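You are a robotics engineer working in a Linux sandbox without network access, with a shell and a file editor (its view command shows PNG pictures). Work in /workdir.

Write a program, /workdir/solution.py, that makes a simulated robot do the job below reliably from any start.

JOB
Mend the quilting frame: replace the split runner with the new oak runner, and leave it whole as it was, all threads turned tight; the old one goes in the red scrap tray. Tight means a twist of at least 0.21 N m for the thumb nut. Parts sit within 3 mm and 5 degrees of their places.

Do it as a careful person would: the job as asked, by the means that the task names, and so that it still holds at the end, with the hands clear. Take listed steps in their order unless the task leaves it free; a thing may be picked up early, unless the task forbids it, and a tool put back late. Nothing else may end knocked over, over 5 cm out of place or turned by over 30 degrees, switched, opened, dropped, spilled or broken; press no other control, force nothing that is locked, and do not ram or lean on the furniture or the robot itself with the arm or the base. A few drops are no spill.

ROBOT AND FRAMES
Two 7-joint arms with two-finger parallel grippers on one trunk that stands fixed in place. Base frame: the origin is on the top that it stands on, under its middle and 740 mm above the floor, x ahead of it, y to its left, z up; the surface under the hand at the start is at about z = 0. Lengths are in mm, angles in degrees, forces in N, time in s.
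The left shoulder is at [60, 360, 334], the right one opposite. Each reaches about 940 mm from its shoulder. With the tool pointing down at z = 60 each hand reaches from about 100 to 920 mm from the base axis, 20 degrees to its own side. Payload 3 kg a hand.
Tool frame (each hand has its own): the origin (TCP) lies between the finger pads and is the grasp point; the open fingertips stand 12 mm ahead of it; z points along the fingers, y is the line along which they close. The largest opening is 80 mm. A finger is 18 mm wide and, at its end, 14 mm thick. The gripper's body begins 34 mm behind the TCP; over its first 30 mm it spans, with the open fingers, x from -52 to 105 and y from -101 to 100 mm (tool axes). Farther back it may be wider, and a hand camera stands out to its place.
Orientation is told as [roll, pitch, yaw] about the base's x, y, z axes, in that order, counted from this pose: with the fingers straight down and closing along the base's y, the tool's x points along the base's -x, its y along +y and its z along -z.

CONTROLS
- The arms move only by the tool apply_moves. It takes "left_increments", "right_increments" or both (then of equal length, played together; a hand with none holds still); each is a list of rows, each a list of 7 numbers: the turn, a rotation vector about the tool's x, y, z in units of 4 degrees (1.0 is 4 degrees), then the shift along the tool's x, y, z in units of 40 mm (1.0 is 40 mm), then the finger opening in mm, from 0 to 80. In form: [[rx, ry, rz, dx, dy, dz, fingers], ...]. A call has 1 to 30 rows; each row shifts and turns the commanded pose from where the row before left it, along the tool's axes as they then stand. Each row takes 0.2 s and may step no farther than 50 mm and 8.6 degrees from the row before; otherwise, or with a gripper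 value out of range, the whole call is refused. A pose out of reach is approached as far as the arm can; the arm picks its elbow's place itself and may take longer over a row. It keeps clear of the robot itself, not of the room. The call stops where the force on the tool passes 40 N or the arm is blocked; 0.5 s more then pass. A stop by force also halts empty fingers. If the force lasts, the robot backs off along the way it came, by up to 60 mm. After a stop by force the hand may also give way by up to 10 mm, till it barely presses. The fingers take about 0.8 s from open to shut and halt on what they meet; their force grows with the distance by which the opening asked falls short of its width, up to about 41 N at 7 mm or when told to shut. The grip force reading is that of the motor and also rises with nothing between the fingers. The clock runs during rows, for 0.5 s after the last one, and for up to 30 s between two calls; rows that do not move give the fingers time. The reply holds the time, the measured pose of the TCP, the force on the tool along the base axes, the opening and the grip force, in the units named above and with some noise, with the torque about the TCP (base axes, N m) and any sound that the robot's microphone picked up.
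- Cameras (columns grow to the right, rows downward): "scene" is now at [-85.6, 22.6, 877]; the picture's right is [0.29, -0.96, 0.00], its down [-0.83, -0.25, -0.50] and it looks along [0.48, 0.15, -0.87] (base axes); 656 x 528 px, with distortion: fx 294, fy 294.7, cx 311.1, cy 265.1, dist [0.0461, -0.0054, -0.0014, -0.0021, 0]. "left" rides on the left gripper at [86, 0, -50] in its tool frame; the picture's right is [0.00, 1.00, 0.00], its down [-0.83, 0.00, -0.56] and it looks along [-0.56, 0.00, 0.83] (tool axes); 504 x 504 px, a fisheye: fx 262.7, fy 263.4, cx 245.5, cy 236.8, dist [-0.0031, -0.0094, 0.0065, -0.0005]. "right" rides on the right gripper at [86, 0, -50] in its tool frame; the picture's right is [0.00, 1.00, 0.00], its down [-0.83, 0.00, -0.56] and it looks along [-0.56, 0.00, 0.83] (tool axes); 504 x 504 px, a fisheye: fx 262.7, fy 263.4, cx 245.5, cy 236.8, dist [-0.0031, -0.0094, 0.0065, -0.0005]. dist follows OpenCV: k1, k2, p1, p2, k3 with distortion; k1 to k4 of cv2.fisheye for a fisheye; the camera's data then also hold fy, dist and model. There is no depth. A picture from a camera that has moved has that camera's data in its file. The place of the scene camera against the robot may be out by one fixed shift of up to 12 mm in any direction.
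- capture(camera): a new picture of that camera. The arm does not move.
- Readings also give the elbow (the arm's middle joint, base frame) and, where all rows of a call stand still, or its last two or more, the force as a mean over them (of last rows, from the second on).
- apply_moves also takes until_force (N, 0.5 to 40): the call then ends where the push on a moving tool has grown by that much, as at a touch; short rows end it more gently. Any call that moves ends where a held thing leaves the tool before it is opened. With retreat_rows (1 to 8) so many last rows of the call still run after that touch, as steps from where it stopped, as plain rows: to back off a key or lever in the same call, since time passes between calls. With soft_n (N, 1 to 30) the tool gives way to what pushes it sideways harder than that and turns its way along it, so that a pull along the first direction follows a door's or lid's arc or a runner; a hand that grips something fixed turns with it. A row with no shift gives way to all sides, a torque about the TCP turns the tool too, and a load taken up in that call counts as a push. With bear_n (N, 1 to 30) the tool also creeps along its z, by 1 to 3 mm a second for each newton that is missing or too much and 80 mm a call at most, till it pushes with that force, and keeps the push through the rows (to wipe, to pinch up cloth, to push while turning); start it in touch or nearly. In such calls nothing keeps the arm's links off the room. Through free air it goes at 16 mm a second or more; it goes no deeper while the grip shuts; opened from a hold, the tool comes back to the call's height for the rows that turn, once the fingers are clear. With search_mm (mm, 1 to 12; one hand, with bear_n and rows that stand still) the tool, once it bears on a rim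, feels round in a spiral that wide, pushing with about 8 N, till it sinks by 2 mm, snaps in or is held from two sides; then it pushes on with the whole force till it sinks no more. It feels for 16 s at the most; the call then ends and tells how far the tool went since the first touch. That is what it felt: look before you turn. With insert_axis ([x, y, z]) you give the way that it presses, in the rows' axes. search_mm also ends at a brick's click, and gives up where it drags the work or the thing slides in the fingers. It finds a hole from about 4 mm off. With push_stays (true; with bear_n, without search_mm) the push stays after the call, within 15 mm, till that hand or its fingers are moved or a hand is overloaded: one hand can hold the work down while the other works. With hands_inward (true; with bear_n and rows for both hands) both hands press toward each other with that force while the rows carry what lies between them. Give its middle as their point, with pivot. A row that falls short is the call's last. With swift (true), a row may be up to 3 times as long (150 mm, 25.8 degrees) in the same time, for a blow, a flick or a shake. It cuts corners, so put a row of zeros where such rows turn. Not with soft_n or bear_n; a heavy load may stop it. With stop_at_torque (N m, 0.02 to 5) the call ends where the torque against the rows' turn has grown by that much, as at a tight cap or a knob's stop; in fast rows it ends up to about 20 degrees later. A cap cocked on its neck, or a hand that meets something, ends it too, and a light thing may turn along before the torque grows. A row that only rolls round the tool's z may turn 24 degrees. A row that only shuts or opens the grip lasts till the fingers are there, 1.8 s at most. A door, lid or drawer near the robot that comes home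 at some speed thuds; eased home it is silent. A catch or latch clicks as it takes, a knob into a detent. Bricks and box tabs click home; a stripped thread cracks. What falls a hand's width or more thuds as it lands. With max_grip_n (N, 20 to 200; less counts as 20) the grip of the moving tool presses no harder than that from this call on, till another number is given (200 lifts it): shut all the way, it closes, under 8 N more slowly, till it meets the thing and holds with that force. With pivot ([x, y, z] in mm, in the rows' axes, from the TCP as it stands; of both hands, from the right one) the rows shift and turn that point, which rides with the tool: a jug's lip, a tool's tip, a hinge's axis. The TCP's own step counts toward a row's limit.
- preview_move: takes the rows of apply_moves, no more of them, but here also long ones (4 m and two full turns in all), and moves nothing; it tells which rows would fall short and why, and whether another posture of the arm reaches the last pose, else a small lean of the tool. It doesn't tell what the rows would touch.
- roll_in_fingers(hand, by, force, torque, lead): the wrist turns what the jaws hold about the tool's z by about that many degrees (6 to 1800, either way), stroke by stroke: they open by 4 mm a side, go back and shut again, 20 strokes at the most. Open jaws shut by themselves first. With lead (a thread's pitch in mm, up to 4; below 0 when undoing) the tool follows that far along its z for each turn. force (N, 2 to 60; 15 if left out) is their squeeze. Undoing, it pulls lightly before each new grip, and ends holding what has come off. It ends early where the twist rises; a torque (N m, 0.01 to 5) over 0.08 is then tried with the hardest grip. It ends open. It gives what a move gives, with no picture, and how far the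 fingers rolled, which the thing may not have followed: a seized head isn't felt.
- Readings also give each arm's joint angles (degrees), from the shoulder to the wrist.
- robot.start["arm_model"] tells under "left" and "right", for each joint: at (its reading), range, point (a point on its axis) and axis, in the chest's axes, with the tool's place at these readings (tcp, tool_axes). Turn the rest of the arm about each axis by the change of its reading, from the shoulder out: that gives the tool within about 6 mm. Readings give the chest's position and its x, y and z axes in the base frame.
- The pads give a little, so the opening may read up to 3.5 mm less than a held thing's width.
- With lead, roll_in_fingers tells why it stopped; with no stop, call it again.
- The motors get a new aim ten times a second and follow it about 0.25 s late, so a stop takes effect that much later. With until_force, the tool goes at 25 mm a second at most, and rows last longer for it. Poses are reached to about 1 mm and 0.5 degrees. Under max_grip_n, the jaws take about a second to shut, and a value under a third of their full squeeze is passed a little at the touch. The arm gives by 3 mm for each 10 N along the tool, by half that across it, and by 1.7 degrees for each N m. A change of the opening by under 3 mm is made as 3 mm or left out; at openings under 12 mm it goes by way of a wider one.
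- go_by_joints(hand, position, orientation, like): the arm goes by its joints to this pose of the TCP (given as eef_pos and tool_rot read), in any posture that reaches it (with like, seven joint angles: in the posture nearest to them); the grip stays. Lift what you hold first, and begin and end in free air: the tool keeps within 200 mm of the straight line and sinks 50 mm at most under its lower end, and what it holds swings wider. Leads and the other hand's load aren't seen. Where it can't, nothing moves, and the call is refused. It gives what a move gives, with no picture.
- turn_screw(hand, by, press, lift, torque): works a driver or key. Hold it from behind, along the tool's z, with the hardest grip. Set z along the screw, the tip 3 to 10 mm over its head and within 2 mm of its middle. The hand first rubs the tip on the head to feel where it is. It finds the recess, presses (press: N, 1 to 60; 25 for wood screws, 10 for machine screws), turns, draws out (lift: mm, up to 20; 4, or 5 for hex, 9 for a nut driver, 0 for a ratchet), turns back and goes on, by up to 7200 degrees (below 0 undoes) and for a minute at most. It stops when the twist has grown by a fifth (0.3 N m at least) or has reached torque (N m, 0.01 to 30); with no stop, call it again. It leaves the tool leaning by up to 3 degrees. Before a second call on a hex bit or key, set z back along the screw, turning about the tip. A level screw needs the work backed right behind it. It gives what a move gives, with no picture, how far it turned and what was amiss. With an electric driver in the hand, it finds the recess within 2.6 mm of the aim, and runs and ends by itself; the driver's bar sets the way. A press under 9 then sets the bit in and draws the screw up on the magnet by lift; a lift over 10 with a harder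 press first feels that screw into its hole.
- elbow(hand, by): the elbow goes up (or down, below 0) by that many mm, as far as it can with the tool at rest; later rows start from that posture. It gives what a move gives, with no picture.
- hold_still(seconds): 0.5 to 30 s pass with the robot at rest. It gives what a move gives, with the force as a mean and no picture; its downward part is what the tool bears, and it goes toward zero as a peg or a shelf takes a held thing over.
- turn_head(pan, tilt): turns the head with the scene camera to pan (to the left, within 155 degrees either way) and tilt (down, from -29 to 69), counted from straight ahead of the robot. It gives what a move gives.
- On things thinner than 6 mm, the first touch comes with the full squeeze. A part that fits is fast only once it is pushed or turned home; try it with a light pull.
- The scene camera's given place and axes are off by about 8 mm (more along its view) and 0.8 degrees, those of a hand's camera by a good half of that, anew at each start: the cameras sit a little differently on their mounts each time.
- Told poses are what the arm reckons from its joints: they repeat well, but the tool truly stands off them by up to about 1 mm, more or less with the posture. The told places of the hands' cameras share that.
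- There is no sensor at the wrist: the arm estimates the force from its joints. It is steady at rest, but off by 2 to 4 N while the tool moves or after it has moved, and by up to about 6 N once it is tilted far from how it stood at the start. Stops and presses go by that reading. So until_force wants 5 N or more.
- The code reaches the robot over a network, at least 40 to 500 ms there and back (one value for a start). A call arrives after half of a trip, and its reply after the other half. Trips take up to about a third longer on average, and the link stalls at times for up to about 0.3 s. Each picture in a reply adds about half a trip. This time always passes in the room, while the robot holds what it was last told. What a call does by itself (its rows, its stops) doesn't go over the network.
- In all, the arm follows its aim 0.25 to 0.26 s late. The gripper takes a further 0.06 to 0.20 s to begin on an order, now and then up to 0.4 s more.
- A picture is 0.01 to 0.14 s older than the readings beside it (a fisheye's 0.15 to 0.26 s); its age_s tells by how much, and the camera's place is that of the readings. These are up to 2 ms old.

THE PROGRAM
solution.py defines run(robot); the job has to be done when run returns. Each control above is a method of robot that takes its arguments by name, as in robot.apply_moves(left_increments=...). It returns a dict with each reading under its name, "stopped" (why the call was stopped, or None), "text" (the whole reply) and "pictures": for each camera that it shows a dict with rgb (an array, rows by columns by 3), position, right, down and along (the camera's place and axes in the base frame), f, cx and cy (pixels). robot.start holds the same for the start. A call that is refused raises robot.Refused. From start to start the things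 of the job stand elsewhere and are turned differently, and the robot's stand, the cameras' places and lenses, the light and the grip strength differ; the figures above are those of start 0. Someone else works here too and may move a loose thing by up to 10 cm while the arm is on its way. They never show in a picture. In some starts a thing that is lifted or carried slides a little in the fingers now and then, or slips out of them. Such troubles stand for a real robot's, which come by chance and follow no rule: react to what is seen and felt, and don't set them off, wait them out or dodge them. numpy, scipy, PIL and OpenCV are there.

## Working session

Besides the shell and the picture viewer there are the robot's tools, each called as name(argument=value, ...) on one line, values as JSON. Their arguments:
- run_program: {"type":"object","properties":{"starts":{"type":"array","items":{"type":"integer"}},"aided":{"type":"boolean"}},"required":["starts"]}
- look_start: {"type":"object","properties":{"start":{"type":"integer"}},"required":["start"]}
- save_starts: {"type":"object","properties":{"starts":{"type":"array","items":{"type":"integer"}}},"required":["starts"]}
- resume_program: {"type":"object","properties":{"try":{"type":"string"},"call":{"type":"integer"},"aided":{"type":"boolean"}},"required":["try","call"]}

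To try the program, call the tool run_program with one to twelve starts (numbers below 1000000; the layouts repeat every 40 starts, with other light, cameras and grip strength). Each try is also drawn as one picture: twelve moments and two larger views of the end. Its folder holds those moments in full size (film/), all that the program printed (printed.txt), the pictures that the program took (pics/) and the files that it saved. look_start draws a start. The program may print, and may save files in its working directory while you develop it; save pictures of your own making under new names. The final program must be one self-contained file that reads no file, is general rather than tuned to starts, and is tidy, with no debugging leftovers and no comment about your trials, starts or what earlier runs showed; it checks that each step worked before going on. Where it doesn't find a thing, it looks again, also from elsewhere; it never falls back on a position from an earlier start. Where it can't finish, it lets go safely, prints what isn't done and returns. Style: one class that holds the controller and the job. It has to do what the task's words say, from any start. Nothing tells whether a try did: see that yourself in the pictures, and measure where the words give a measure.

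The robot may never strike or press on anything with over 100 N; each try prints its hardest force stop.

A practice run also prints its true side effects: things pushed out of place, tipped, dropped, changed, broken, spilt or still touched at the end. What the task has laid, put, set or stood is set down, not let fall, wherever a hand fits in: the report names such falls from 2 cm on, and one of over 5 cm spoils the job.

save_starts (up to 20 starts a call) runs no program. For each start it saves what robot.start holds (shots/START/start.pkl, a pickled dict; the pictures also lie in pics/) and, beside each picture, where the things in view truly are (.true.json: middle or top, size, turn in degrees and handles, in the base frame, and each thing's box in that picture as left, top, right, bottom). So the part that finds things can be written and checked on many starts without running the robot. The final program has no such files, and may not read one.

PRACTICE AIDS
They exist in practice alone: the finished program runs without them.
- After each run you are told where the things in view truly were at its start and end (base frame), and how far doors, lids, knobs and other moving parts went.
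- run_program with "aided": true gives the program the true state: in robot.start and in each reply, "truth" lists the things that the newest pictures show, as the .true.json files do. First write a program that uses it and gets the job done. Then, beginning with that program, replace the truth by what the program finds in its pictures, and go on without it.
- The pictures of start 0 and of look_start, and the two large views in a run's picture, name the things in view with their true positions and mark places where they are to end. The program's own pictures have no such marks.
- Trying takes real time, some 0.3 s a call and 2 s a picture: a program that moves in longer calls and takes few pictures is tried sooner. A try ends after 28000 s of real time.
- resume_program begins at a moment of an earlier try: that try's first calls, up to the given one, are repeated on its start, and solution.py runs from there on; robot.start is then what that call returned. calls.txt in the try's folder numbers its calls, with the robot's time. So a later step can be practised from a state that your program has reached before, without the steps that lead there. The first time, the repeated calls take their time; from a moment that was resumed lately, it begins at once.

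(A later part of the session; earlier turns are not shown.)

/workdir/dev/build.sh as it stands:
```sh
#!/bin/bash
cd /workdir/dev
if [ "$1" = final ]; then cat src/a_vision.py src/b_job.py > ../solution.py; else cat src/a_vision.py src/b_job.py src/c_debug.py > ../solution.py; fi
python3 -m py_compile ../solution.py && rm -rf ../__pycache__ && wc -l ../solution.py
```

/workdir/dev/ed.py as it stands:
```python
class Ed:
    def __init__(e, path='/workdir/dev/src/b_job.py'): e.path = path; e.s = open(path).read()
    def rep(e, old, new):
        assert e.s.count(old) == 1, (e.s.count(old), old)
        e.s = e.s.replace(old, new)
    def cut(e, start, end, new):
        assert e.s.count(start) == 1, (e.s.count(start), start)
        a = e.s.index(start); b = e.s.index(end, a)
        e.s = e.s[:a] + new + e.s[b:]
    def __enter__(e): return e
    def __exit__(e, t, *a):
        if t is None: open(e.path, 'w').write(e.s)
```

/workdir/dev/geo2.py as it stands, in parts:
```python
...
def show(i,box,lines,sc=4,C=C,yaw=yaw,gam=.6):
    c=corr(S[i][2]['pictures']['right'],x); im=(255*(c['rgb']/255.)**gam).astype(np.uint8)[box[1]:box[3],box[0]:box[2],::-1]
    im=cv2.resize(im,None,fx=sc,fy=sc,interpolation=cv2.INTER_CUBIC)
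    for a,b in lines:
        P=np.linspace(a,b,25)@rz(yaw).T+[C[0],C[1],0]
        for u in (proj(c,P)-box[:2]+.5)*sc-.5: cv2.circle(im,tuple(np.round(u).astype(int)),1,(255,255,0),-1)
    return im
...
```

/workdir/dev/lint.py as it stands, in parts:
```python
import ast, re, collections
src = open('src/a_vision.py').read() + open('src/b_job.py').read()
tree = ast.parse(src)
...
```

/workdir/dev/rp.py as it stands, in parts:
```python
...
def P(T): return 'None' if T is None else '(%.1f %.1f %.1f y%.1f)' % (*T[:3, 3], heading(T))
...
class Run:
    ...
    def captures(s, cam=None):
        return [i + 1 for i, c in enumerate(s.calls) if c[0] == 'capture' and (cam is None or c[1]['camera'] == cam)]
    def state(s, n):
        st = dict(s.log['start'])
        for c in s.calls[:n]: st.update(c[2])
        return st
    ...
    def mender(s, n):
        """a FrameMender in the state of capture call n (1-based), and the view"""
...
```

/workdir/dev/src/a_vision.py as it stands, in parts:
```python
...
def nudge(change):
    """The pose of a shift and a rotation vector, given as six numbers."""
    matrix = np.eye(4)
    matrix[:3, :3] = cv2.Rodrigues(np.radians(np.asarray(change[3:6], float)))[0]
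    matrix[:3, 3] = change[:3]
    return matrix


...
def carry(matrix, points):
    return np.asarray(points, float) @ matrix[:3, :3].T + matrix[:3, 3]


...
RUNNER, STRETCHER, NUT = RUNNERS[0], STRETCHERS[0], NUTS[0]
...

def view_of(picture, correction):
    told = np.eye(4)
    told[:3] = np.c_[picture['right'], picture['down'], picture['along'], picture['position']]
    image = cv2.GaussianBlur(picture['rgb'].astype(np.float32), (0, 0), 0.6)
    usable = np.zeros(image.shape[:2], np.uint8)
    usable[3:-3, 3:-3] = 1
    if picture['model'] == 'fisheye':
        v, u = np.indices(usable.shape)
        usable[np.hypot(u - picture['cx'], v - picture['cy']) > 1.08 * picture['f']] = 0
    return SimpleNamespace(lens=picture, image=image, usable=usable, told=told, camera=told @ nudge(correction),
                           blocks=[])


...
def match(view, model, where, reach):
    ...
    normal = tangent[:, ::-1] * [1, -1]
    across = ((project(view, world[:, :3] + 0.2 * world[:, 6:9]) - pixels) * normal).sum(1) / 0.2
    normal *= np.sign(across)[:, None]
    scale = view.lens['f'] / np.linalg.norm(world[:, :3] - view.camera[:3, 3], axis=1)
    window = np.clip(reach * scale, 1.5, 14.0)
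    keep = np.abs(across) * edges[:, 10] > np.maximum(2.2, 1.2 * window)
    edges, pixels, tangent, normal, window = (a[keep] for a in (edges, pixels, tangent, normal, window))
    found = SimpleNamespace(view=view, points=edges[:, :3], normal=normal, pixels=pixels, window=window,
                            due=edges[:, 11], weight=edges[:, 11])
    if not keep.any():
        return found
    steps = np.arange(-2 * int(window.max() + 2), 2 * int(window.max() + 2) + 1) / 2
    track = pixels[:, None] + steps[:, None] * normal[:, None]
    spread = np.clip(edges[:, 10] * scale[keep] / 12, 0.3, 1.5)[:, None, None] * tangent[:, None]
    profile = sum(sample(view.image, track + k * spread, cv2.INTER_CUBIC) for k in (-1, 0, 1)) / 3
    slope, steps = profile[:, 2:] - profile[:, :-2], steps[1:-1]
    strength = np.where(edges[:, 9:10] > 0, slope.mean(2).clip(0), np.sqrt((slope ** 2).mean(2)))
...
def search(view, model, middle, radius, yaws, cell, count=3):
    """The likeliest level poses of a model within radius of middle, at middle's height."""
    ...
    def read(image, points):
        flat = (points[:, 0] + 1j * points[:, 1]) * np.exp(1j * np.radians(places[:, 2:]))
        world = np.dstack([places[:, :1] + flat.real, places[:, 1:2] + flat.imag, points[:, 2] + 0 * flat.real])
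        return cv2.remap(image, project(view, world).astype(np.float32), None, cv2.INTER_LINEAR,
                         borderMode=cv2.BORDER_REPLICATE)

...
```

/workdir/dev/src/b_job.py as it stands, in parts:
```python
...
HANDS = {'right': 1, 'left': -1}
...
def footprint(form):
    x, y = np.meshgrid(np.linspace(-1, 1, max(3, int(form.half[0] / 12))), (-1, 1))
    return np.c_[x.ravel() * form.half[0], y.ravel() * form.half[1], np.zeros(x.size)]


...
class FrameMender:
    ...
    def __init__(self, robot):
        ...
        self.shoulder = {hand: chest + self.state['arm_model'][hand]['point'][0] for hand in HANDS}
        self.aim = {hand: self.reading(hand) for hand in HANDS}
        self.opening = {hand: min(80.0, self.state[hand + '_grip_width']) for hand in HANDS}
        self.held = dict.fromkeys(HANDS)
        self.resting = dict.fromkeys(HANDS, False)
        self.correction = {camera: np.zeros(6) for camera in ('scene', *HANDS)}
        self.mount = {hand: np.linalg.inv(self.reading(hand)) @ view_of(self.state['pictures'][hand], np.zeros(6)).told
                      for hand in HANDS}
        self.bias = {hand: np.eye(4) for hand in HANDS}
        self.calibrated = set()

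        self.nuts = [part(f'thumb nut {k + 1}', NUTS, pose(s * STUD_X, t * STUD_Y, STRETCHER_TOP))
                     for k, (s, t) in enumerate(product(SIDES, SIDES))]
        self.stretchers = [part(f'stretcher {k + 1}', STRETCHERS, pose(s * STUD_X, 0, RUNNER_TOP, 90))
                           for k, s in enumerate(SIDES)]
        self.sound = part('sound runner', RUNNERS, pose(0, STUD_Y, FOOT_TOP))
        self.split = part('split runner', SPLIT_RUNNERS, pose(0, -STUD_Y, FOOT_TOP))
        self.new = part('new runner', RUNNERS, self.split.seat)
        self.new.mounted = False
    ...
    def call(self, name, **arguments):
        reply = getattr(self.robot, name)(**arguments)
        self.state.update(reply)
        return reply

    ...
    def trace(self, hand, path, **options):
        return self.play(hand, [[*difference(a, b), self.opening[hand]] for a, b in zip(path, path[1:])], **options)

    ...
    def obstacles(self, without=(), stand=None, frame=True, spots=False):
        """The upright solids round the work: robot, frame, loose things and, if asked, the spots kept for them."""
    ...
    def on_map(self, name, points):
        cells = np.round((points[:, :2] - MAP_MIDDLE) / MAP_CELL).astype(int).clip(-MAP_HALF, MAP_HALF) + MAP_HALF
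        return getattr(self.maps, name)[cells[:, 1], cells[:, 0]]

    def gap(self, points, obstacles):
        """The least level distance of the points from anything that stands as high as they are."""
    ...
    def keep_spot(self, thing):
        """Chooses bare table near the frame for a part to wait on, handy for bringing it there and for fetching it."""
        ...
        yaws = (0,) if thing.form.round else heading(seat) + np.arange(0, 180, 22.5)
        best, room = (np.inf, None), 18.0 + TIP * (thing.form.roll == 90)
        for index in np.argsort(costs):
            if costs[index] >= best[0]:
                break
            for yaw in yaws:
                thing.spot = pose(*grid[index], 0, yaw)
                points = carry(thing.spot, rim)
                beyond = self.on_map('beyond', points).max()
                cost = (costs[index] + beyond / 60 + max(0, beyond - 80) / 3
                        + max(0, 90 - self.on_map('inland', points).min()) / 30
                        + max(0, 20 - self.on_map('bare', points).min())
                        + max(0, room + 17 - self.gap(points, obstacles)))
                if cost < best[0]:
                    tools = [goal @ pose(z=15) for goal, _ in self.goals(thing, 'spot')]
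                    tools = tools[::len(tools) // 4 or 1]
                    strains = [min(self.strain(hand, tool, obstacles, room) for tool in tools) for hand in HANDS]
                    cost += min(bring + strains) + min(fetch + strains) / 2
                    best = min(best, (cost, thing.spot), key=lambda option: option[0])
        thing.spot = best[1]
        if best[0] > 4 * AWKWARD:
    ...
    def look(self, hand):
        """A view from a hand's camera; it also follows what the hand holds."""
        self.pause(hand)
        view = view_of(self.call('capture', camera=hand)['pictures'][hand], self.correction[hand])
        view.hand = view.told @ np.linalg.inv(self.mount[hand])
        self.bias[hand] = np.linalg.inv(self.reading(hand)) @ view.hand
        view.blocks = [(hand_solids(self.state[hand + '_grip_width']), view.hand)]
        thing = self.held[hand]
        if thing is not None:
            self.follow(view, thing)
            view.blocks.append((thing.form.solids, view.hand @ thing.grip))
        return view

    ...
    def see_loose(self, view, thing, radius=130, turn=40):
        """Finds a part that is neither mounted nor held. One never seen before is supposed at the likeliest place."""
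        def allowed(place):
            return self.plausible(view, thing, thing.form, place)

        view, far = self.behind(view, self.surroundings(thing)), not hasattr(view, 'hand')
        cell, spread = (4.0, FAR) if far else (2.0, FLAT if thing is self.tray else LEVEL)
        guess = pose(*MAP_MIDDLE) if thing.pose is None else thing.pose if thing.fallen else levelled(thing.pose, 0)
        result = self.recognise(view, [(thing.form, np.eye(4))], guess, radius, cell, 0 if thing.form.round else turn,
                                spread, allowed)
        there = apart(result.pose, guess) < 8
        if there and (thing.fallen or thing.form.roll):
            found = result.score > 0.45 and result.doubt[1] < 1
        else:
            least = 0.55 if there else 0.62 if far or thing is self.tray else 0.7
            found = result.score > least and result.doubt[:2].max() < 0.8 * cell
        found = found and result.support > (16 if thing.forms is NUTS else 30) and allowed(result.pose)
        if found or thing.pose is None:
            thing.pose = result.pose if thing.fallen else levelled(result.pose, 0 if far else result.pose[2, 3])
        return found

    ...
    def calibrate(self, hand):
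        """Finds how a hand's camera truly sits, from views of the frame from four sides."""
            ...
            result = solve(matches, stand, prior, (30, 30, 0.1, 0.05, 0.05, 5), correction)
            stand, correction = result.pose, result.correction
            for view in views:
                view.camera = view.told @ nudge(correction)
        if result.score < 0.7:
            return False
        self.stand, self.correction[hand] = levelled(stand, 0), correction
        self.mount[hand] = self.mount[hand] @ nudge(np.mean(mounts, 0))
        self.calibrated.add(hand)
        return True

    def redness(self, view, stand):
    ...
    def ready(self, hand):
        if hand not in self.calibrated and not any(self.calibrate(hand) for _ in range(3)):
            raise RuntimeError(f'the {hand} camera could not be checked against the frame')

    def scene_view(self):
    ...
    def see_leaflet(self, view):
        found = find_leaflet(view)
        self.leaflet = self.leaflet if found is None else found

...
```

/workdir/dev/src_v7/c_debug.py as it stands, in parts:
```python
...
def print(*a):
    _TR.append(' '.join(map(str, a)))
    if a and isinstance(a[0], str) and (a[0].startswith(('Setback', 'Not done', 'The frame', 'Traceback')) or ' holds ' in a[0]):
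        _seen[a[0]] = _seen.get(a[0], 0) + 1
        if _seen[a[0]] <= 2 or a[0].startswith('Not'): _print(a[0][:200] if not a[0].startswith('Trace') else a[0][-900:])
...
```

View /workdir/dev/out.png

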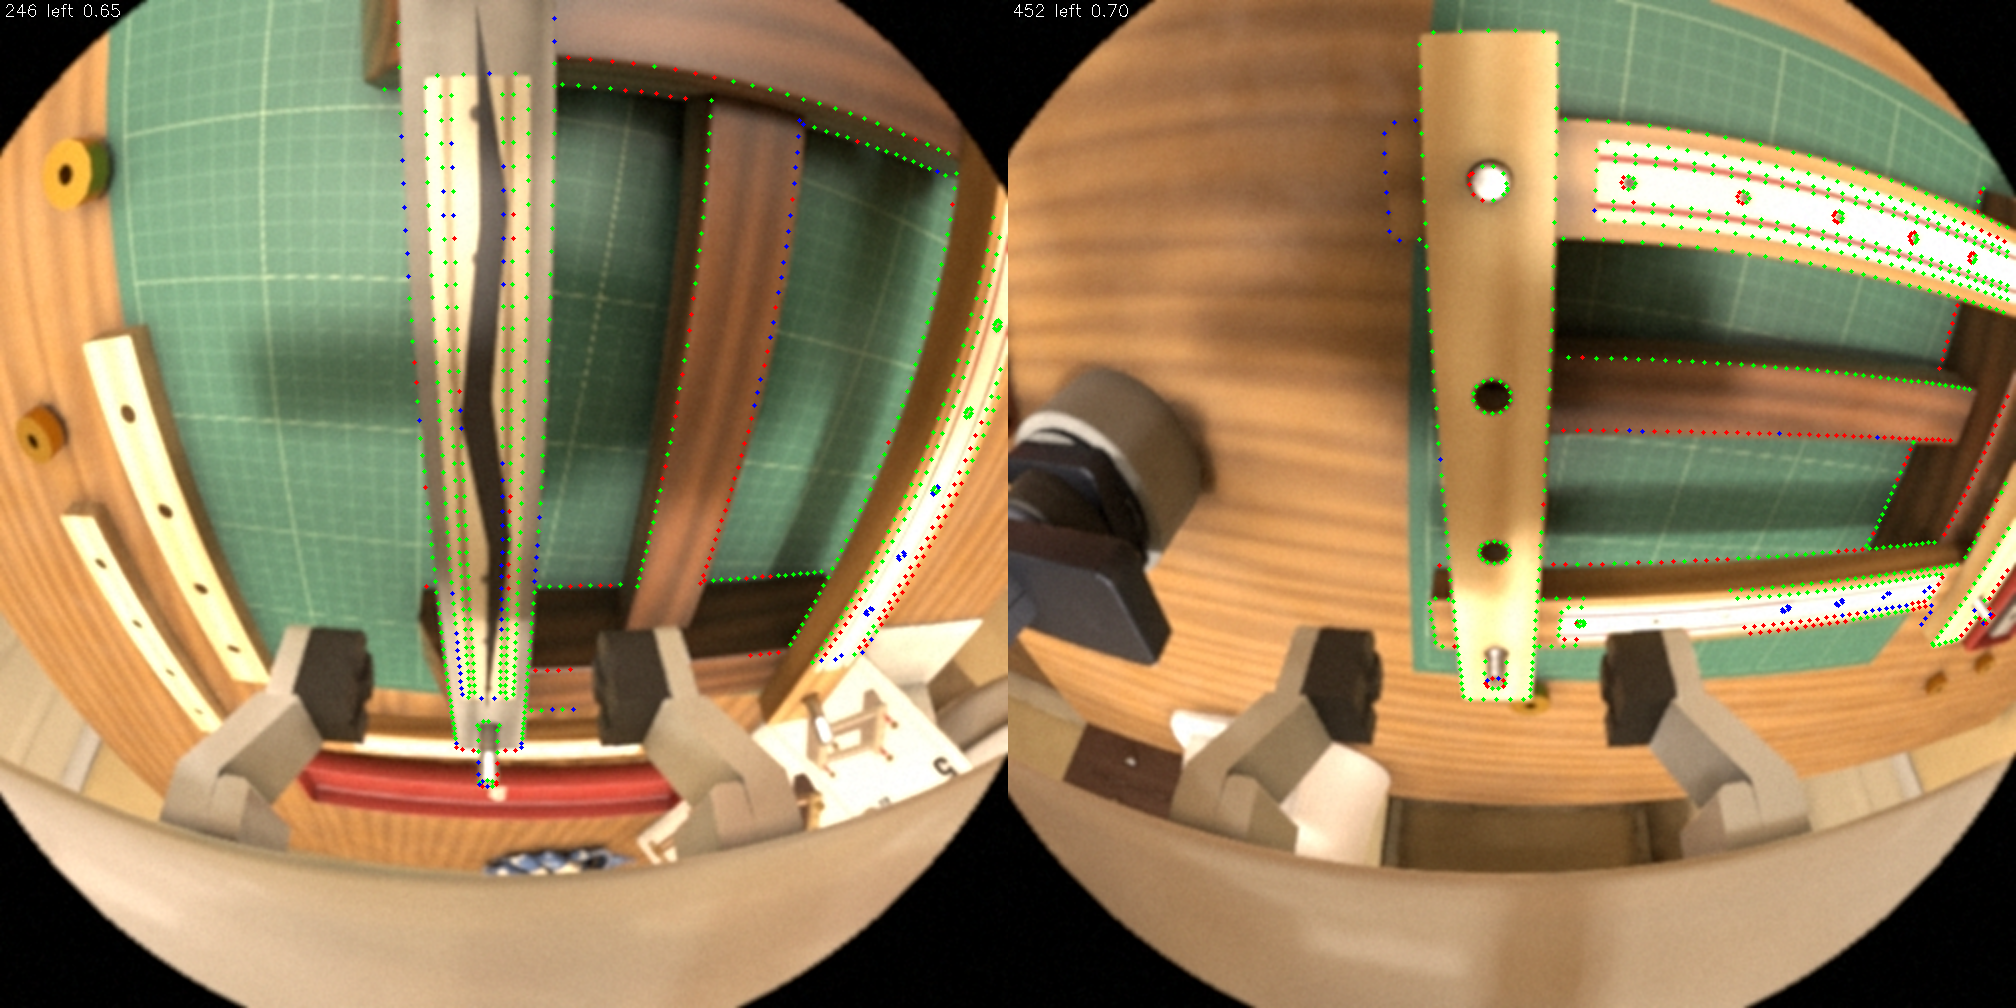

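```bash
cd /workdir/dev; cat > t.py <<'E'
from ed import *
with Ed('src/a_vision.py') as e:
    e.rep('''def view_of(picture, correction):
''', '''def view_of(picture, correction, clarity=1.0):
    """A picture with its camera's pose; clarity is the share of the usual edges that this camera can show."""
''')
    e.rep('''camera=told @ nudge(correction),
                           blocks=[])''', '''camera=told @ nudge(correction),
                           clarity=clarity, blocks=[])''')
    e.rep("due=edges[:, 11], weight", "due=view.clarity * edges[:, 11], weight")
with Ed() as e:
    e.rep('''        self.bias = {hand: np.eye(4) for hand in HANDS}
''', '''        self.bias = {hand: np.eye(4) for hand in HANDS}
        self.clarity = dict.fromkeys(HANDS, 1.0)
''')
    e.rep("view = view_of(self.call('capture', camera=hand)['pictures'][hand], self.correction[hand])",
          "view = view_of(self.call('capture', camera=hand)['pictures'][hand], self.correction[hand], self.clarity[hand])")
    e.rep('''        self.calibrated.add(hand)
        return True
''', '''        self.clarity[hand] = min(1.0, self.clarity[hand] * result.score / 0.88)
        self.calibrated.add(hand)
        return True
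''')
    e.rep('''        if hand not in self.calibrated and not any(self.calibrate(hand) for _ in range(3)):
            raise RuntimeError(f'the {hand} camera could not be checked against the frame')
''', '''        """Calibrates a hand's camera if that is still to do, asking less of its pictures with each try."""
        if hand in self.calibrated:
            return
        for clarity in (1.0, 0.9, 0.8):
            self.clarity[hand] = clarity
            if self.calibrate(hand):
                return
        raise RuntimeError(f'the {hand} camera could not be checked against the frame')
''')
    e.rep('''                beyond = self.on_map('beyond', points).max()
''', '''                beyond, gap = self.on_map('beyond', points).max(), self.gap(points, obstacles)
''')
    e.rep("+ max(0, room + 17 - self.gap(points, obstacles)))", "+ max(0, room + 17 - gap) + 15 * max(0, 8 - gap))")
E
python3 t.py; python3 lint.py; sed -i 's/self.correction\[cam\])$/self.correction[cam])/' rp.py; cat > t.py <<'E'
from rp import *
import time
for run in ['021_start148', '021_start145', '021_start147', '020_start136', '020_start139', '021_start150', '020_start138', '021_start155', '020_start141']:
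    R = Run(run)
    n = next(n for n in R.captures() if R.calls[n-1][3]['parts'][7]['grip'] is not None)
    m, v = R.mender(n)
    sm, sv = R.mender(R.captures('scene')[-1]); sm.see_leaflet(sv); m.leaflet = sm.leaflet
    try: m.keep_spot(m.split); print(run, P(m.split.spot), m.gap(carry(m.split.spot, footprint(RUNNER)), m.obstacles([m.split])))
    except RuntimeError as e: print(run, e, P(m.split.spot))
E
python3 t.py
```

```text
unused local follow self
unused local behind self
unused local recognise self
unused local turns self
long []
021_start148 (307.3 -265.1 0.0 y156.8) 39.48569522141881
021_start145 (311.8 -168.1 0.0 y16.9) 43.59129313900603
021_start147 (708.9 505.0 0.0 y112.9) 41.546431384230466
020_start136 (671.9 -273.7 0.0 y18.7) 40.144512787732126
020_start139 (600.7 -16.3 0.0 y52.1) 34.26251149572633
021_start150 (389.3 -308.8 0.0 y174.7) 38.03570557339869
020_start138 (670.9 505.3 0.0 y-49.4) 42.9535
021_start155 (360.7 -88.1 0.0 y5.8) 36.22297476284308
020_start141 (595.1 77.0 0.0 y53.9) 35.63310661751798
```

```bash
cd /workdir/dev; cat > t.py <<'E'
from ed import *
with Ed() as e:
    e.rep("result.doubt[:2].max() < 0.8 * cell", "result.doubt[:2].max() < cell")
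E
python3 t.py; cp -r src src_v8; ./build.sh
```

```text
1795 ../solution.py
```

run_program(starts=[122,142,148,156,157,158,159,160,161,162,163,164])

```text
start 122: the program ran to its end; ended at 1378 s after 832 calls; force stops 0; side effects: none; picture: runs/022_start122/film.png
truly, at the start (base frame, mm): frame stand middle [342.0, -70.0, 48.0], turned -10.0 degrees; oak runner middle [356.0, 7.0, 59.0], turned -10.0 degrees; oak runner middle [609.0, -9.0, 9.0], turned 89.0 degrees; frame stretcher middle [219.0, -48.0, 75.0], turned 80.0 degrees; frame stretcher middle [466.0, -92.0, 75.0], turned 80.0 degrees; thumb nut middle [206.0, -125.0, 90.0], turned -10.0 degrees; thumb nut middle [233.0, 29.0, 90.0], turned -10.0 degrees; thumb nut middle [452.0, -168.0, 90.0], turned -10.0 degrees; thumb nut middle [479.0, -15.0, 90.0], turned -10.0 degrees; split runner middle [329.0, -147.0, 59.0], turned -10.0 degrees; scrap tray top [715.0, 16.0, 4.0], turned 6.0 degrees; quilting frame leaflet middle [651.0, 327.0, 133.0], turned 4.0 degrees; red scrap tray middle [715.0, 16.0, 11.0], turned 6.0 degrees
truly, at the end (base frame, mm): frame stand middle [341.0, -69.0, 48.0], turned -10.0 degrees; oak runner middle [355.0, 7.0, 59.0], turned -10.0 degrees; oak runner middle [326.0, -146.0, 59.0], turned -11.0 degrees; frame stretcher middle [218.0, -48.0, 75.0], turned 80.0 degrees; frame stretcher middle [464.0, -92.0, 75.0], turned 80.0 degrees; thumb nut middle [204.0, -124.0, 90.0], turned -48.0 degrees; thumb nut middle [232.0, 30.0, 90.0], turned 87.0 degrees; thumb nut middle [450.0, -168.0, 90.0], turned -68.0 degrees; thumb nut middle [478.0, -15.0, 90.0], turned -132.0 degrees; split runner middle [714.0, 17.0, 13.0], turned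 96.0 degrees; scrap tray top [715.0, 16.0, 4.0], turned 6.0 degrees
Setback: thumb nut 1 slipped out of the fingers.
thumb nut 1 holds 0.45 N m
thumb nut 2 holds 0.28 N m
thumb nut 3 holds 0.31 N m
thumb nut 4 holds 0.28 N m
The frame is mended.

start 142: the program ran to its end; ended at 1569 s after 873 calls; force stops 0; side effects: none; picture: runs/022_start142/film.png
truly, at the start (base frame, mm): frame stand middle [272.0, 13.0, 48.0], turned 5.0 degrees; oak runner middle [265.0, 91.0, 59.0], turned 5.0 degrees; oak runner middle [583.0, 15.0, 9.0], turned 91.0 degrees; frame stretcher middle [148.0, 2.0, 75.0], turned 95.0 degrees; frame stretcher middle [397.0, 25.0, 75.0], turned 95.0 degrees; thumb nut middle [155.0, -76.0, 90.0], turned 5.0 degrees; thumb nut middle [141.0, 79.0, 90.0], turned 5.0 degrees; thumb nut middle [404.0, -52.0, 90.0], turned 5.0 degrees; thumb nut middle [389.0, 103.0, 90.0], turned 5.0 degrees; split runner middle [280.0, -64.0, 59.0], turned 5.0 degrees; scrap tray top [693.0, 26.0, 4.0], turned 8.0 degrees; quilting frame leaflet middle [655.0, 327.0, 133.0], turned -3.0 degrees; red scrap tray middle [693.0, 26.0, 11.0], turned 8.0 degrees
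truly, at the end (base frame, mm): frame stand middle [272.0, 14.0, 48.0], turned 6.0 degrees; oak runner middle [264.0, 92.0, 59.0], turned 6.0 degrees; oak runner middle [279.0, -64.0, 59.0], turned -174.0 degrees; frame stretcher middle [147.0, 1.0, 75.0], turned 96.0 degrees; frame stretcher middle [396.0, 26.0, 75.0], turned 96.0 degrees; thumb nut middle [155.0, -76.0, 90.0], turned -81.0 degrees; thumb nut middle [140.0, 79.0, 90.0], turned 165.0 degrees; thumb nut middle [404.0, -51.0, 90.0], turned 82.0 degrees; thumb nut middle [388.0, 104.0, 90.0], turned 155.0 degrees; split runner middle [692.0, 26.0, 13.0], turned -82.0 degrees; scrap tray top [693.0, 26.0, 4.0], turned 8.0 degrees
Setback: stretcher 2 has been moved to an awkward place.
thumb nut 1 holds 0.31 N m
thumb nut 2 holds 0.30 N m
thumb nut 3 holds 0.33 N m
thumb nut 4 holds 0.30 N m
The frame is mended.

start 148: the program ran to its end; ended at 1411 s after 754 calls; force stops 0; side effects: none; picture: runs/022_start148/film.png
truly, at the start (base frame, mm): frame stand middle [248.0, -24.0, 48.0], turned 67.0 degrees; oak runner middle [176.0, 7.0, 59.0], turned 67.0 degrees; oak runner middle [550.0, 26.0, 9.0], turned 95.0 degrees; frame stretcher middle [199.0, -139.0, 75.0], turned 157.0 degrees; frame stretcher middle [297.0, 91.0, 75.0], turned 157.0 degrees; thumb nut middle [270.0, -169.0, 90.0], turned 67.0 degrees; thumb nut middle [127.0, -108.0, 90.0], turned 67.0 degrees; thumb nut middle [369.0, 60.0, 90.0], turned 67.0 degrees; thumb nut middle [225.0, 122.0, 90.0], turned 67.0 degrees; split runner middle [319.0, -55.0, 59.0], turned 67.0 degrees; scrap tray top [650.0, 20.0, 4.0], turned 0.0 degrees; quilting frame leaflet middle [629.0, 324.0, 133.0], turned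 -5.0 degrees; red scrap tray middle [650.0, 20.0, 11.0], turned 0.0 degrees
truly, at the end (base frame, mm): frame stand middle [245.0, -26.0, 48.0], turned 66.0 degrees; oak runner middle [174.0, 6.0, 59.0], turned 66.0 degrees; oak runner middle [317.0, -57.0, 59.0], turned 66.0 degrees; frame stretcher middle [195.0, -140.0, 75.0], turned 156.0 degrees; frame stretcher middle [296.0, 88.0, 75.0], turned 156.0 degrees; thumb nut middle [266.0, -171.0, 90.0], turned -19.0 degrees; thumb nut middle [123.0, -109.0, 90.0], turned 174.0 degrees; thumb nut middle [367.0, 57.0, 90.0], turned 20.0 degrees; thumb nut middle [224.0, 120.0, 90.0], turned -167.0 degrees; split runner middle [648.0, 19.0, 13.0], turned 90.0 degrees; scrap tray top [650.0, 20.0, 4.0], turned 0.0 degrees
Setback: thumb nut 4 slipped out of the fingers.
thumb nut 1 holds 0.37 N m
thumb nut 2 holds 0.30 N m
thumb nut 3 holds 0.33 N m
thumb nut 4 holds 0.45 N m
The frame is mended.

start 156: the program ran to its end; ended at 1548 s after 807 calls; force stops 0; side effects: none; picture: runs/022_start156/film.png
truly, at the start (base frame, mm): frame stand middle [327.0, -53.0, 48.0], turned -41.0 degrees; oak runner middle [378.0, 6.0, 59.0], turned -41.0 degrees; oak runner middle [586.0, 13.0, 9.0], turned 91.0 degrees; frame stretcher middle [232.0, 29.0, 75.0], turned 49.0 degrees; frame stretcher middle [421.0, -135.0, 75.0], turned 49.0 degrees; thumb nut middle [181.0, -30.0, 90.0], turned -41.0 degrees; thumb nut middle [283.0, 88.0, 90.0], turned -41.0 degrees; thumb nut middle [370.0, -194.0, 90.0], turned -41.0 degrees; thumb nut middle [472.0, -76.0, 90.0], turned -41.0 degrees; split runner middle [276.0, -112.0, 59.0], turned -41.0 degrees; scrap tray top [710.0, 15.0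, 4.0], turned 15.0 degrees; quilting frame leaflet middle [673.0, 325.0, 133.0], turned 2.0 degrees; red scrap tray middle [710.0, 15.0, 11.0], turned 15.0 degrees
truly, at the end (base frame, mm): frame stand middle [325.0, -54.0, 48.0], turned -42.0 degrees; oak runner middle [377.0, 5.0, 59.0], turned -42.0 degrees; oak runner middle [273.0, -111.0, 59.0], turned 138.0 degrees; frame stretcher middle [232.0, 30.0, 75.0], turned 48.0 degrees; frame stretcher middle [417.0, -137.0, 75.0], turned 48.0 degrees; thumb nut middle [180.0, -28.0, 90.0], turned 61.0 degrees; thumb nut middle [284.0, 88.0, 90.0], turned -9.0 degrees; thumb nut middle [366.0, -195.0, 90.0], turned 108.0 degrees; thumb nut middle [470.0, -79.0, 90.0], turned 72.0 degrees; split runner middle [709.0, 15.0, 13.0], turned 105.0 degrees; scrap tray top [710.0, 15.0, 4.0], turned 15.0 degrees
thumb nut 1 holds 0.30 N m
thumb nut 2 holds 0.30 N m
thumb nut 3 holds 0.33 N m
thumb nut 4 holds 0.35 N m
The frame is mended.

start 157: the program ran to its end; ended at 1404 s after 860 calls; force stops 0; side effects: none; picture: runs/022_start157/film.png
truly, at the start (base frame, mm): frame stand middle [431.0, 307.0, 48.0], turned -107.0 degrees; oak runner middle [505.0, 285.0, 59.0], turned -107.0 degrees; oak runner middle [300.0, -71.0, 9.0], turned -3.0 degrees; frame stretcher middle [466.0, 427.0, 75.0], turned -17.0 degrees; frame stretcher middle [395.0, 187.0, 75.0], turned -17.0 degrees; thumb nut middle [392.0, 449.0, 90.0], turned -107.0 degrees; thumb nut middle [541.0, 405.0, 90.0], turned -107.0 degrees; thumb nut middle [320.0, 210.0, 90.0], turned -107.0 degrees; thumb nut middle [470.0, 165.0, 90.0], turned -107.0 degrees; split runner middle [356.0, 329.0, 59.0], turned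 -107.0 degrees; scrap tray top [334.0, -199.0, 4.0], turned -93.0 degrees; quilting frame leaflet middle [635.0, -186.0, 133.0], turned -88.0 degrees; red scrap tray middle [334.0, -199.0, 11.0], turned -93.0 degrees; red doll quilt middle [424.0, 674.0, 19.0], its own corners [[418.0, 668.0, 3.0], [504.0, 729.0, 14.0], [472.0, 591.0, 30.0], [344.0, 586.0, 3.0]], 34% lying open
truly, at the end (base frame, mm): frame stand middle [431.0, 306.0, 48.0], turned -107.0 degrees; oak runner middle [505.0, 283.0, 59.0], turned -107.0 degrees; oak runner middle [356.0, 329.0, 59.0], turned 73.0 degrees; frame stretcher middle [468.0, 426.0, 75.0], turned -17.0 degrees; frame stretcher middle [394.0, 187.0, 75.0], turned -17.0 degrees; thumb nut middle [393.0, 449.0, 90.0], turned 45.0 degrees; thumb nut middle [542.0, 402.0, 90.0], turned -14.0 degrees; thumb nut middle [319.0, 210.0, 90.0], turned -136.0 degrees; thumb nut middle [468.0, 164.0, 90.0], turned 109.0 degrees; split runner middle [335.0, -199.0, 13.0], turned 177.0 degrees; scrap tray top [334.0, -199.0, 4.0], turned -93.0 degrees
thumb nut 1 holds 0.28 N m
thumb nut 2 holds 0.30 N m
thumb nut 3 holds 0.44 N m
thumb nut 4 holds 0.26 N m
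The frame is mended.

start 158: the program ran to its end; ended at 1491 s after 855 calls; force stops 0; side effects: none; picture: runs/022_start158/film.png
truly, at the start (base frame, mm): frame stand middle [259.0, -94.0, 48.0], turned 45.0 degrees; oak runner middle [204.0, -39.0, 59.0], turned 45.0 degrees; oak runner middle [585.0, 28.0, 9.0], turned 86.0 degrees; frame stretcher middle [170.0, -182.0, 75.0], turned 135.0 degrees; frame stretcher middle [348.0, -7.0, 75.0], turned 135.0 degrees; thumb nut middle [225.0, -238.0, 90.0], turned 45.0 degrees; thumb nut middle [115.0, -127.0, 90.0], turned 45.0 degrees; thumb nut middle [403.0, -62.0, 90.0], turned 45.0 degrees; thumb nut middle [293.0, 49.0, 90.0], turned 45.0 degrees; split runner middle [314.0, -150.0, 59.0], turned 45.0 degrees; scrap tray top [698.0, 32.0, 4.0], turned -8.0 degrees; quilting frame leaflet middle [688.0, 338.0, 133.0], turned 1.0 degrees; red scrap tray middle [698.0, 32.0, 11.0], turned -8.0 degrees
truly, at the end (base frame, mm): frame stand middle [259.0, -96.0, 48.0], turned 44.0 degrees; oak runner middle [205.0, -40.0, 59.0], turned 44.0 degrees; oak runner middle [313.0, -153.0, 59.0], turned 44.0 degrees; frame stretcher middle [169.0, -183.0, 75.0], turned 134.0 degrees; frame stretcher middle [349.0, -10.0, 75.0], turned 134.0 degrees; thumb nut middle [223.0, -239.0, 90.0], turned 77.0 degrees; thumb nut middle [115.0, -127.0, 90.0], turned -2.0 degrees; thumb nut middle [403.0, -66.0, 90.0], turned 15.0 degrees; thumb nut middle [295.0, 46.0, 90.0], turned 177.0 degrees; split runner middle [697.0, 32.0, 13.0], turned 82.0 degrees; scrap tray top [698.0, 32.0, 4.0], turned -8.0 degrees
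thumb nut 1 holds 0.34 N m
thumb nut 2 holds 0.37 N m
thumb nut 3 holds 0.28 N m
thumb nut 4 holds 0.39 N m
The frame is mended.

start 159: the program ran to its end; ended at 1595 s after 1009 calls; force stops 0; side effects: none; picture: runs/022_start159/film.png
truly, at the start (base frame, mm): frame stand middle [228.0, -83.0, 48.0], turned -3.0 degrees; oak runner middle [232.0, -5.0, 59.0], turned -3.0 degrees; oak runner middle [586.0, 20.0, 9.0], turned 81.0 degrees; frame stretcher middle [103.0, -76.0, 75.0], turned 87.0 degrees; frame stretcher middle [353.0, -90.0, 75.0], turned 87.0 degrees; thumb nut middle [99.0, -154.0, 90.0], turned -3.0 degrees; thumb nut middle [108.0, 2.0, 90.0], turned -3.0 degrees; thumb nut middle [349.0, -168.0, 90.0], turned -3.0 degrees; thumb nut middle [357.0, -12.0, 90.0], turned -3.0 degrees; split runner middle [224.0, -161.0, 59.0], turned -3.0 degrees; scrap tray top [705.0, 21.0, 4.0], turned -6.0 degrees; quilting frame leaflet middle [674.0, 324.0, 133.0], turned 0.0 degrees; red scrap tray middle [705.0, 21.0, 11.0], turned -6.0 degrees
truly, at the end (base frame, mm): frame stand middle [227.0, -78.0, 48.0], turned -4.0 degrees; oak runner middle [232.0, 0.0, 59.0], turned -4.0 degrees; oak runner middle [222.0, -156.0, 59.0], turned 176.0 degrees; frame stretcher middle [102.0, -71.0, 75.0], turned 86.0 degrees; frame stretcher middle [352.0, -86.0, 75.0], turned 86.0 degrees; thumb nut middle [97.0, -148.0, 90.0], turned -28.0 degrees; thumb nut middle [107.0, 7.0, 90.0], turned 62.0 degrees; thumb nut middle [347.0, -164.0, 90.0], turned 68.0 degrees; thumb nut middle [356.0, -8.0, 90.0], turned 34.0 degrees; split runner middle [704.0, 21.0, 13.0], turned 84.0 degrees; scrap tray top [705.0, 21.0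, 4.0], turned -6.0 degrees
Setback: thumb nut 1 slipped out of the fingers.
thumb nut 1 holds 0.36 N m
thumb nut 2 holds 0.28 N m
thumb nut 3 holds 0.37 N m
thumb nut 4 holds 0.36 N m
The frame is mended.

start 160: the program ran to its end; ended at 1471 s after 784 calls; force stops 0; side effects: none; picture: runs/022_start160/film.png
truly, at the start (base frame, mm): frame stand middle [427.0, 360.0, 48.0], turned -137.0 degrees; oak runner middle [480.0, 303.0, 59.0], turned -137.0 degrees; oak runner middle [366.0, -37.0, 9.0], turned 4.0 degrees; frame stretcher middle [518.0, 445.0, 75.0], turned -47.0 degrees; frame stretcher middle [335.0, 274.0, 75.0], turned -47.0 degrees; thumb nut middle [465.0, 502.0, 90.0], turned -137.0 degrees; thumb nut middle [571.0, 388.0, 90.0], turned -137.0 degrees; thumb nut middle [282.0, 332.0, 90.0], turned -137.0 degrees; thumb nut middle [388.0, 217.0, 90.0], turned -137.0 degrees; split runner middle [374.0, 417.0, 59.0], turned -137.0 degrees; scrap tray top [380.0, -169.0, 4.0], turned -91.0 degrees; quilting frame leaflet middle [679.0, -114.0, 133.0], turned -91.0 degrees; red doll quilt middle [474.0, 724.0, 19.0], its own corners [[468.0, 718.0, 3.0], [554.0, 779.0, 14.0], [522.0, 641.0, 30.0], [394.0, 636.0, 3.0]], 34% lying open; red scrap tray middle [380.0, -169.0, 11.0], turned -91.0 degrees
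truly, at the end (base frame, mm): frame stand middle [425.0, 363.0, 48.0], turned -138.0 degrees; oak runner middle [478.0, 305.0, 59.0], turned -138.0 degrees; oak runner middle [373.0, 420.0, 59.0], turned 43.0 degrees; frame stretcher middle [517.0, 447.0, 75.0], turned -48.0 degrees; frame stretcher middle [333.0, 278.0, 75.0], turned -48.0 degrees; thumb nut middle [465.0, 505.0, 90.0], turned -118.0 degrees; thumb nut middle [570.0, 389.0, 90.0], turned 174.0 degrees; thumb nut middle [280.0, 336.0, 90.0], turned 8.0 degrees; thumb nut middle [386.0, 221.0, 90.0], turned -145.0 degrees; split runner middle [380.0, -168.0, 13.0], turned 179.0 degrees; scrap tray top [380.0, -169.0, 4.0], turned -91.0 degrees
thumb nut 1 holds 0.32 N m
thumb nut 2 holds 0.29 N m
thumb nut 3 holds 0.28 N m
thumb nut 4 holds 0.31 N m
The frame is mended.

start 161: the program ran to its end; ended at 1672 s after 960 calls; force stops 0; side effects: none; picture: runs/022_start161/film.png
truly, at the start (base frame, mm): frame stand middle [331.0, -171.0, 48.0], turned -43.0 degrees; oak runner middle [384.0, -114.0, 59.0], turned -43.0 degrees; oak runner middle [594.0, 30.0, 9.0], turned 89.0 degrees; frame stretcher middle [240.0, -86.0, 75.0], turned 47.0 degrees; frame stretcher middle [423.0, -256.0, 75.0], turned 47.0 degrees; thumb nut middle [186.0, -143.0, 90.0], turned -43.0 degrees; thumb nut middle [293.0, -29.0, 90.0], turned -43.0 degrees; thumb nut middle [370.0, -314.0, 90.0], turned -43.0 degrees; thumb nut middle [476.0, -199.0, 90.0], turned -43.0 degrees; split runner middle [278.0, -228.0, 59.0], turned -43.0 degrees; scrap tray top [696.0, 17.0, 4.0], turned 7.0 degrees; quilting frame leaflet middle [659.0, 331.0, 133.0], turned -1.0 degrees; red scrap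 tray middle [696.0, 17.0, 11.0], turned 7.0 degrees
truly, at the end (base frame, mm): frame stand middle [327.0, -167.0, 48.0], turned -44.0 degrees; oak runner middle [381.0, -111.0, 59.0], turned -44.0 degrees; oak runner middle [273.0, -223.0, 59.0], turned 136.0 degrees; frame stretcher middle [236.0, -81.0, 75.0], turned 47.0 degrees; frame stretcher middle [418.0, -253.0, 75.0], turned 46.0 degrees; thumb nut middle [183.0, -138.0, 90.0], turned -102.0 degrees; thumb nut middle [290.0, -25.0, 90.0], turned 14.0 degrees; thumb nut middle [364.0, -310.0, 90.0], turned 73.0 degrees; thumb nut middle [471.0, -197.0, 90.0], turned 79.0 degrees; split runner middle [695.0, 15.0, 13.0], turned -84.0 degrees; scrap tray top [696.0, 17.0, 4.0], turned 7.0 degrees
Setback: thumb nut 3 slipped out of the fingers.
thumb nut 1 holds 0.29 N m
thumb nut 2 holds 0.38 N m
thumb nut 3 holds 0.45 N m
thumb nut 4 holds 0.29 N m
The frame is mended.

start 162: the program ran to its end; ended at 1620 s after 762 calls; force stops 0; side effects: none; picture: runs/022_start162/film.png
truly, at the start (base frame, mm): frame stand middle [342.0, -70.0, 48.0], turned -10.0 degrees; oak runner middle [356.0, 7.0, 59.0], turned -10.0 degrees; oak runner middle [609.0, -9.0, 9.0], turned 89.0 degrees; frame stretcher middle [219.0, -48.0, 75.0], turned 80.0 degrees; frame stretcher middle [466.0, -92.0, 75.0], turned 80.0 degrees; thumb nut middle [206.0, -125.0, 90.0], turned -10.0 degrees; thumb nut middle [233.0, 29.0, 90.0], turned -10.0 degrees; thumb nut middle [452.0, -168.0, 90.0], turned -10.0 degrees; thumb nut middle [479.0, -15.0, 90.0], turned -10.0 degrees; split runner middle [329.0, -147.0, 59.0], turned -10.0 degrees; scrap tray top [715.0, 16.0, 4.0], turned 6.0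 degrees; quilting frame leaflet middle [651.0, 327.0, 133.0], turned 4.0 degrees; red scrap tray middle [715.0, 16.0, 11.0], turned 6.0 degrees
truly, at the end (base frame, mm): frame stand middle [341.0, -71.0, 48.0], turned -11.0 degrees; oak runner middle [356.0, 6.0, 59.0], turned -11.0 degrees; oak runner middle [326.0, -147.0, 59.0], turned -10.0 degrees; frame stretcher middle [218.0, -48.0, 75.0], turned 79.0 degrees; frame stretcher middle [464.0, -94.0, 75.0], turned 79.0 degrees; thumb nut middle [204.0, -124.0, 90.0], turned -46.0 degrees; thumb nut middle [233.0, 29.0, 90.0], turned 88.0 degrees; thumb nut middle [449.0, -171.0, 90.0], turned -71.0 degrees; thumb nut middle [478.0, -17.0, 90.0], turned -77.0 degrees; split runner middle [714.0, 16.0, 13.0], turned 96.0 degrees; scrap tray top [715.0, 16.0, 4.0], turned 6.0 degrees
thumb nut 1 holds 0.29 N m
thumb nut 2 holds 0.35 N m
thumb nut 3 holds 0.40 N m
thumb nut 4 holds 0.29 N m
The frame is mended.

start 163: the program ran to its end; ended at 1332 s after 849 calls; force stops 0; side effects: none; picture: runs/022_start163/film.png
truly, at the start (base frame, mm): frame stand middle [286.0, 25.0, 48.0], turned 39.0 degrees; oak runner middle [237.0, 86.0, 59.0], turned 39.0 degrees; oak runner middle [609.0, 12.0, 9.0], turned 84.0 degrees; frame stretcher middle [189.0, -54.0, 75.0], turned 129.0 degrees; frame stretcher middle [383.0, 104.0, 75.0], turned 129.0 degrees; thumb nut middle [238.0, -114.0, 90.0], turned 39.0 degrees; thumb nut middle [140.0, 7.0, 90.0], turned 39.0 degrees; thumb nut middle [432.0, 43.0, 90.0], turned 39.0 degrees; thumb nut middle [334.0, 164.0, 90.0], turned 39.0 degrees; split runner middle [335.0, -35.0, 59.0], turned 39.0 degrees; scrap tray top [718.0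, 32.0, 4.0], turned 1.0 degrees; quilting frame leaflet middle [692.0, 322.0, 133.0], turned -1.0 degrees; red scrap tray middle [718.0, 32.0, 11.0], turned 1.0 degrees
truly, at the end (base frame, mm): frame stand middle [286.0, 25.0, 48.0], turned 39.0 degrees; oak runner middle [238.0, 86.0, 59.0], turned 39.0 degrees; oak runner middle [335.0, -36.0, 59.0], turned 39.0 degrees; frame stretcher middle [189.0, -53.0, 75.0], turned 129.0 degrees; frame stretcher middle [384.0, 104.0, 75.0], turned 129.0 degrees; thumb nut middle [237.0, -114.0, 90.0], turned 170.0 degrees; thumb nut middle [140.0, 8.0, 90.0], turned 5.0 degrees; thumb nut middle [432.0, 43.0, 90.0], turned -123.0 degrees; thumb nut middle [335.0, 164.0, 90.0], turned 83.0 degrees; split runner middle [716.0, 33.0, 13.0], turned 91.0 degrees; scrap tray top [718.0, 32.0, 4.0], turned 1.0 degrees
thumb nut 1 holds 0.29 N m
thumb nut 2 holds 0.42 N m
thumb nut 3 holds 0.34 N m
thumb nut 4 holds 0.34 N m
The frame is mended.

start 164: the program ran to its end; ended at 1426 s after 876 calls; force stops 0; side effects: none; picture: runs/022_start164/film.png
truly, at the start (base frame, mm): frame stand middle [232.0, 117.0, 48.0], turned 10.0 degrees; oak runner middle [219.0, 193.0, 59.0], turned 10.0 degrees; oak runner middle [468.0, 342.0, 9.0], turned 129.0 degrees; frame stretcher middle [109.0, 96.0, 75.0], turned 100.0 degrees; frame stretcher middle [356.0, 138.0, 75.0], turned 100.0 degrees; thumb nut middle [122.0, 19.0, 90.0], turned 10.0 degrees; thumb nut middle [96.0, 172.0, 90.0], turned 10.0 degrees; thumb nut middle [369.0, 61.0, 90.0], turned 10.0 degrees; thumb nut middle [342.0, 215.0, 90.0], turned 10.0 degrees; split runner middle [245.0, 40.0, 59.0], turned 10.0 degrees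; scrap tray top [561.0, 449.0, 4.0], turned 37.0 degrees; quilting frame leaflet middle [306.0, 626.0, 133.0], turned 47.0 degrees; red scrap tray middle [561.0, 449.0, 11.0], turned 37.0 degrees; blue doll quilt middle [665.0, 732.0, 22.0], its own corners [[726.0, 669.0, 3.0], [599.0, 707.0, 3.0], [594.0, 829.0, 9.0], [661.0, 719.0, 72.0]], 27% lying open
truly, at the end (base frame, mm): frame stand middle [232.0, 117.0, 48.0], turned 10.0 degrees; oak runner middle [219.0, 194.0, 59.0], turned 10.0 degrees; oak runner middle [245.0, 40.0, 59.0], turned 10.0 degrees; frame stretcher middle [109.0, 97.0, 75.0], turned 100.0 degrees; frame stretcher middle [355.0, 137.0, 75.0], turned 100.0 degrees; thumb nut middle [122.0, 19.0, 90.0], turned 82.0 degrees; thumb nut middle [96.0, 173.0, 90.0], turned 59.0 degrees; thumb nut middle [368.0, 61.0, 90.0], turned 134.0 degrees; thumb nut middle [342.0, 214.0, 90.0], turned 90.0 degrees; split runner middle [560.0, 447.0, 13.0], turned -53.0 degrees; scrap tray top [561.0, 449.0, 4.0], turned 37.0 degrees
thumb nut 1 holds 0.30 N m
Setback: thumb nut 2 slipped out of the fingers.
thumb nut 2 holds 0.30 N m
thumb nut 3 holds 0.30 N m
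thumb nut 4 holds 0.29 N m
The frame is mended.
```

```bash
cd /workdir/dev; cat s_tip.py | head -40; cat > t.py <<'E'
from rp import *
import re, os
D = []; first = []; seqs = []
for d in sorted(glob.glob('/workdir/runs/022_*'))[:8]:
    R = Run(os.path.basename(d)); L = open(d + '/trace.txt', errors='ignore').read().split('\n')
    for l in L:
        m = re.search(r'#(\d+) +let_go (left|right) (8\d\.\d+|9\d\.\d+)', l)
        if m:
            n, h = int(m.group(1)), m.group(2)
            D.append(R.state(n - 1)[h + '_ft_torque'][2] - R.state(n)[h + '_ft_torque'][2])
    s = []
    for l in L:
        if '>tighten' in l: s = []; seqs.append(s)
        if 'held_twist' in l: s.append(float(l.split()[-1]))
print('free nut', np.round(D, 2), np.std(D))
for s in seqs: print(s)
E
python3 t.py; tail -3 ../runs/022_start163/calls.txt | cut -c1-200
```

```text
VERBOSE = False
def SCHEDULE(thing, target, rng): return []
def _end(self, off):
    old = FrameMender.best_grip
    def bg(self, thing, source, goals, obstacles, hands=HANDS):
        c = old(self, thing, source, goals, obstacles, hands)
        if thing is self.new and source is thing.pose and thing.grip is None and self.force:
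            c.grip = pose(off, 0, -19, heading(c.grip)); c.tool = source @ np.linalg.inv(c.grip)
        return c
    FrameMender.best_grip = bg
    self.force = True
    try: self.transfer(self.new, 'spot')
    finally: FrameMender.best_grip = old
def _steps(self):
    return [('find', self.prepare, ()), ('new', self.transfer, (self.new, 'spot')), ('a', _end, (self, 140)), ('a', _end, (self, -140))]
FrameMender.steps = _steps
_oa = FrameMender.attempt
FrameMender.attempt = lambda self, m, *a, times=2: _oa(self, m, *a, times=times)
_oi = FrameMender.__init__
def _init(self, robot):
    if 'left' not in robot.start.get('pictures', {}) or 'right' not in robot.start['pictures']:
        pics = {c: robot.capture(camera=c)['pictures'][c] for c in ('left', 'right')}
        robot.start = {**robot.start, 'pictures': pics}
        _LOG['start'] = dict(robot.start)
    _oi(self, robot)
FrameMender.__init__ = _init
free nut [ 0.01 -0.01 -0.01 -0.07 -0.01 -0.01 -0.01 -0.01  0.01  0.    0.   -0.01 -0.04  0.    0.02  0.01  0.    0.    0.    0.    0.03  0.01  0.    0.01  0.   -0.01  0.01 -0.01 -0.06  0.04 -0.01  0.02] 0.02142392062625326
[0.27, 0.45]
[-0.12, 0.24, 0.27, 0.2, 0.02, 0.14, 0.28]
[-0.09, 0.21, 0.27, 0.13, 0.1, 0.14, 0.15, 0.2, -0.04, -0.06, 0.31]
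[0.25, 0.11, -0.05, 0.07, 0.21, 0.04, -0.06, 0.16, 0.02, 0.14, 0.03, -0.22, 0.21, 0.06, 0.28]
[0.31]
[0.03, -0.07, 0.16, 0.18, 0.23, 0.08, 0.15, 0.18, 0.05, 0.18, -0.07, 0.15, 0.3]
[-0.09, 0.19, 0.33]
[0.3]
[0.37]
[0.14, 0.3]
[-0.11, 0.33]
[0.21, -0.04, -0.03, 0.45]
[0.25, 0.18, 0.02, 0.25, 0.11, 0.11, -0.01, 0.3]
[0.05, -0.08, 0.25, 0.23, 0.05, -0.06, 0.3]
[0.23, 0.18, 0.18, 0.04, -0.08, 0.27, 0.18, -0.01, -0.14, 0.24, 0.24, 0.1, -0.03, -0.02, 0.2, 0.2, 0.05, -0.02, -0.12, 0.33]
[0.06, -0.07, 0.24, 0.13, 0.03, -0.24, 0.35]
[0.17, 0.28]
[0.24, 0.16, 0.08, -0.17, 0.3]
[0.16, 0.12, -0.09, -0.03, 0.44]
[0.18, 0.17, 0.08, -0.14, 0.25, 0.24, 0.06, 0.01, -0.18, 0.22, 0.02, 0.03, -0.02, -0.12, 0.26]
[0.34]
[0.37]
[0.24, 0.23, 0.26, -0.03, -0.07, 0.23, 0.2, -0.1, -0.01, 0.18, 0.13, 0.01, -0.17, -0.09, 0.16, 0.28]
[-0.04, 0.03, 0.39]
[0.15, 0.08, 0.02, 0.26, 0.36]
[0.11, 0.28]
[0.1, -0.01, 0.22, 0.18, 0.09, -0.03, 0.37]
[0.26, 0.36]
[-0.12, 0.0, 0.2, 0.16, 0.14, -0.03, 0.25, 0.23, 0.07, -0.15, -0.11, 0.19, 0.17, 0.0, -0.03, -0.13, 0.32]
[0.09, 0.29]
[0.28]
[0.31]
847 1328.9 s apply_moves
848 1329.0 s capture
849 1331.9 s go_by_joints
```

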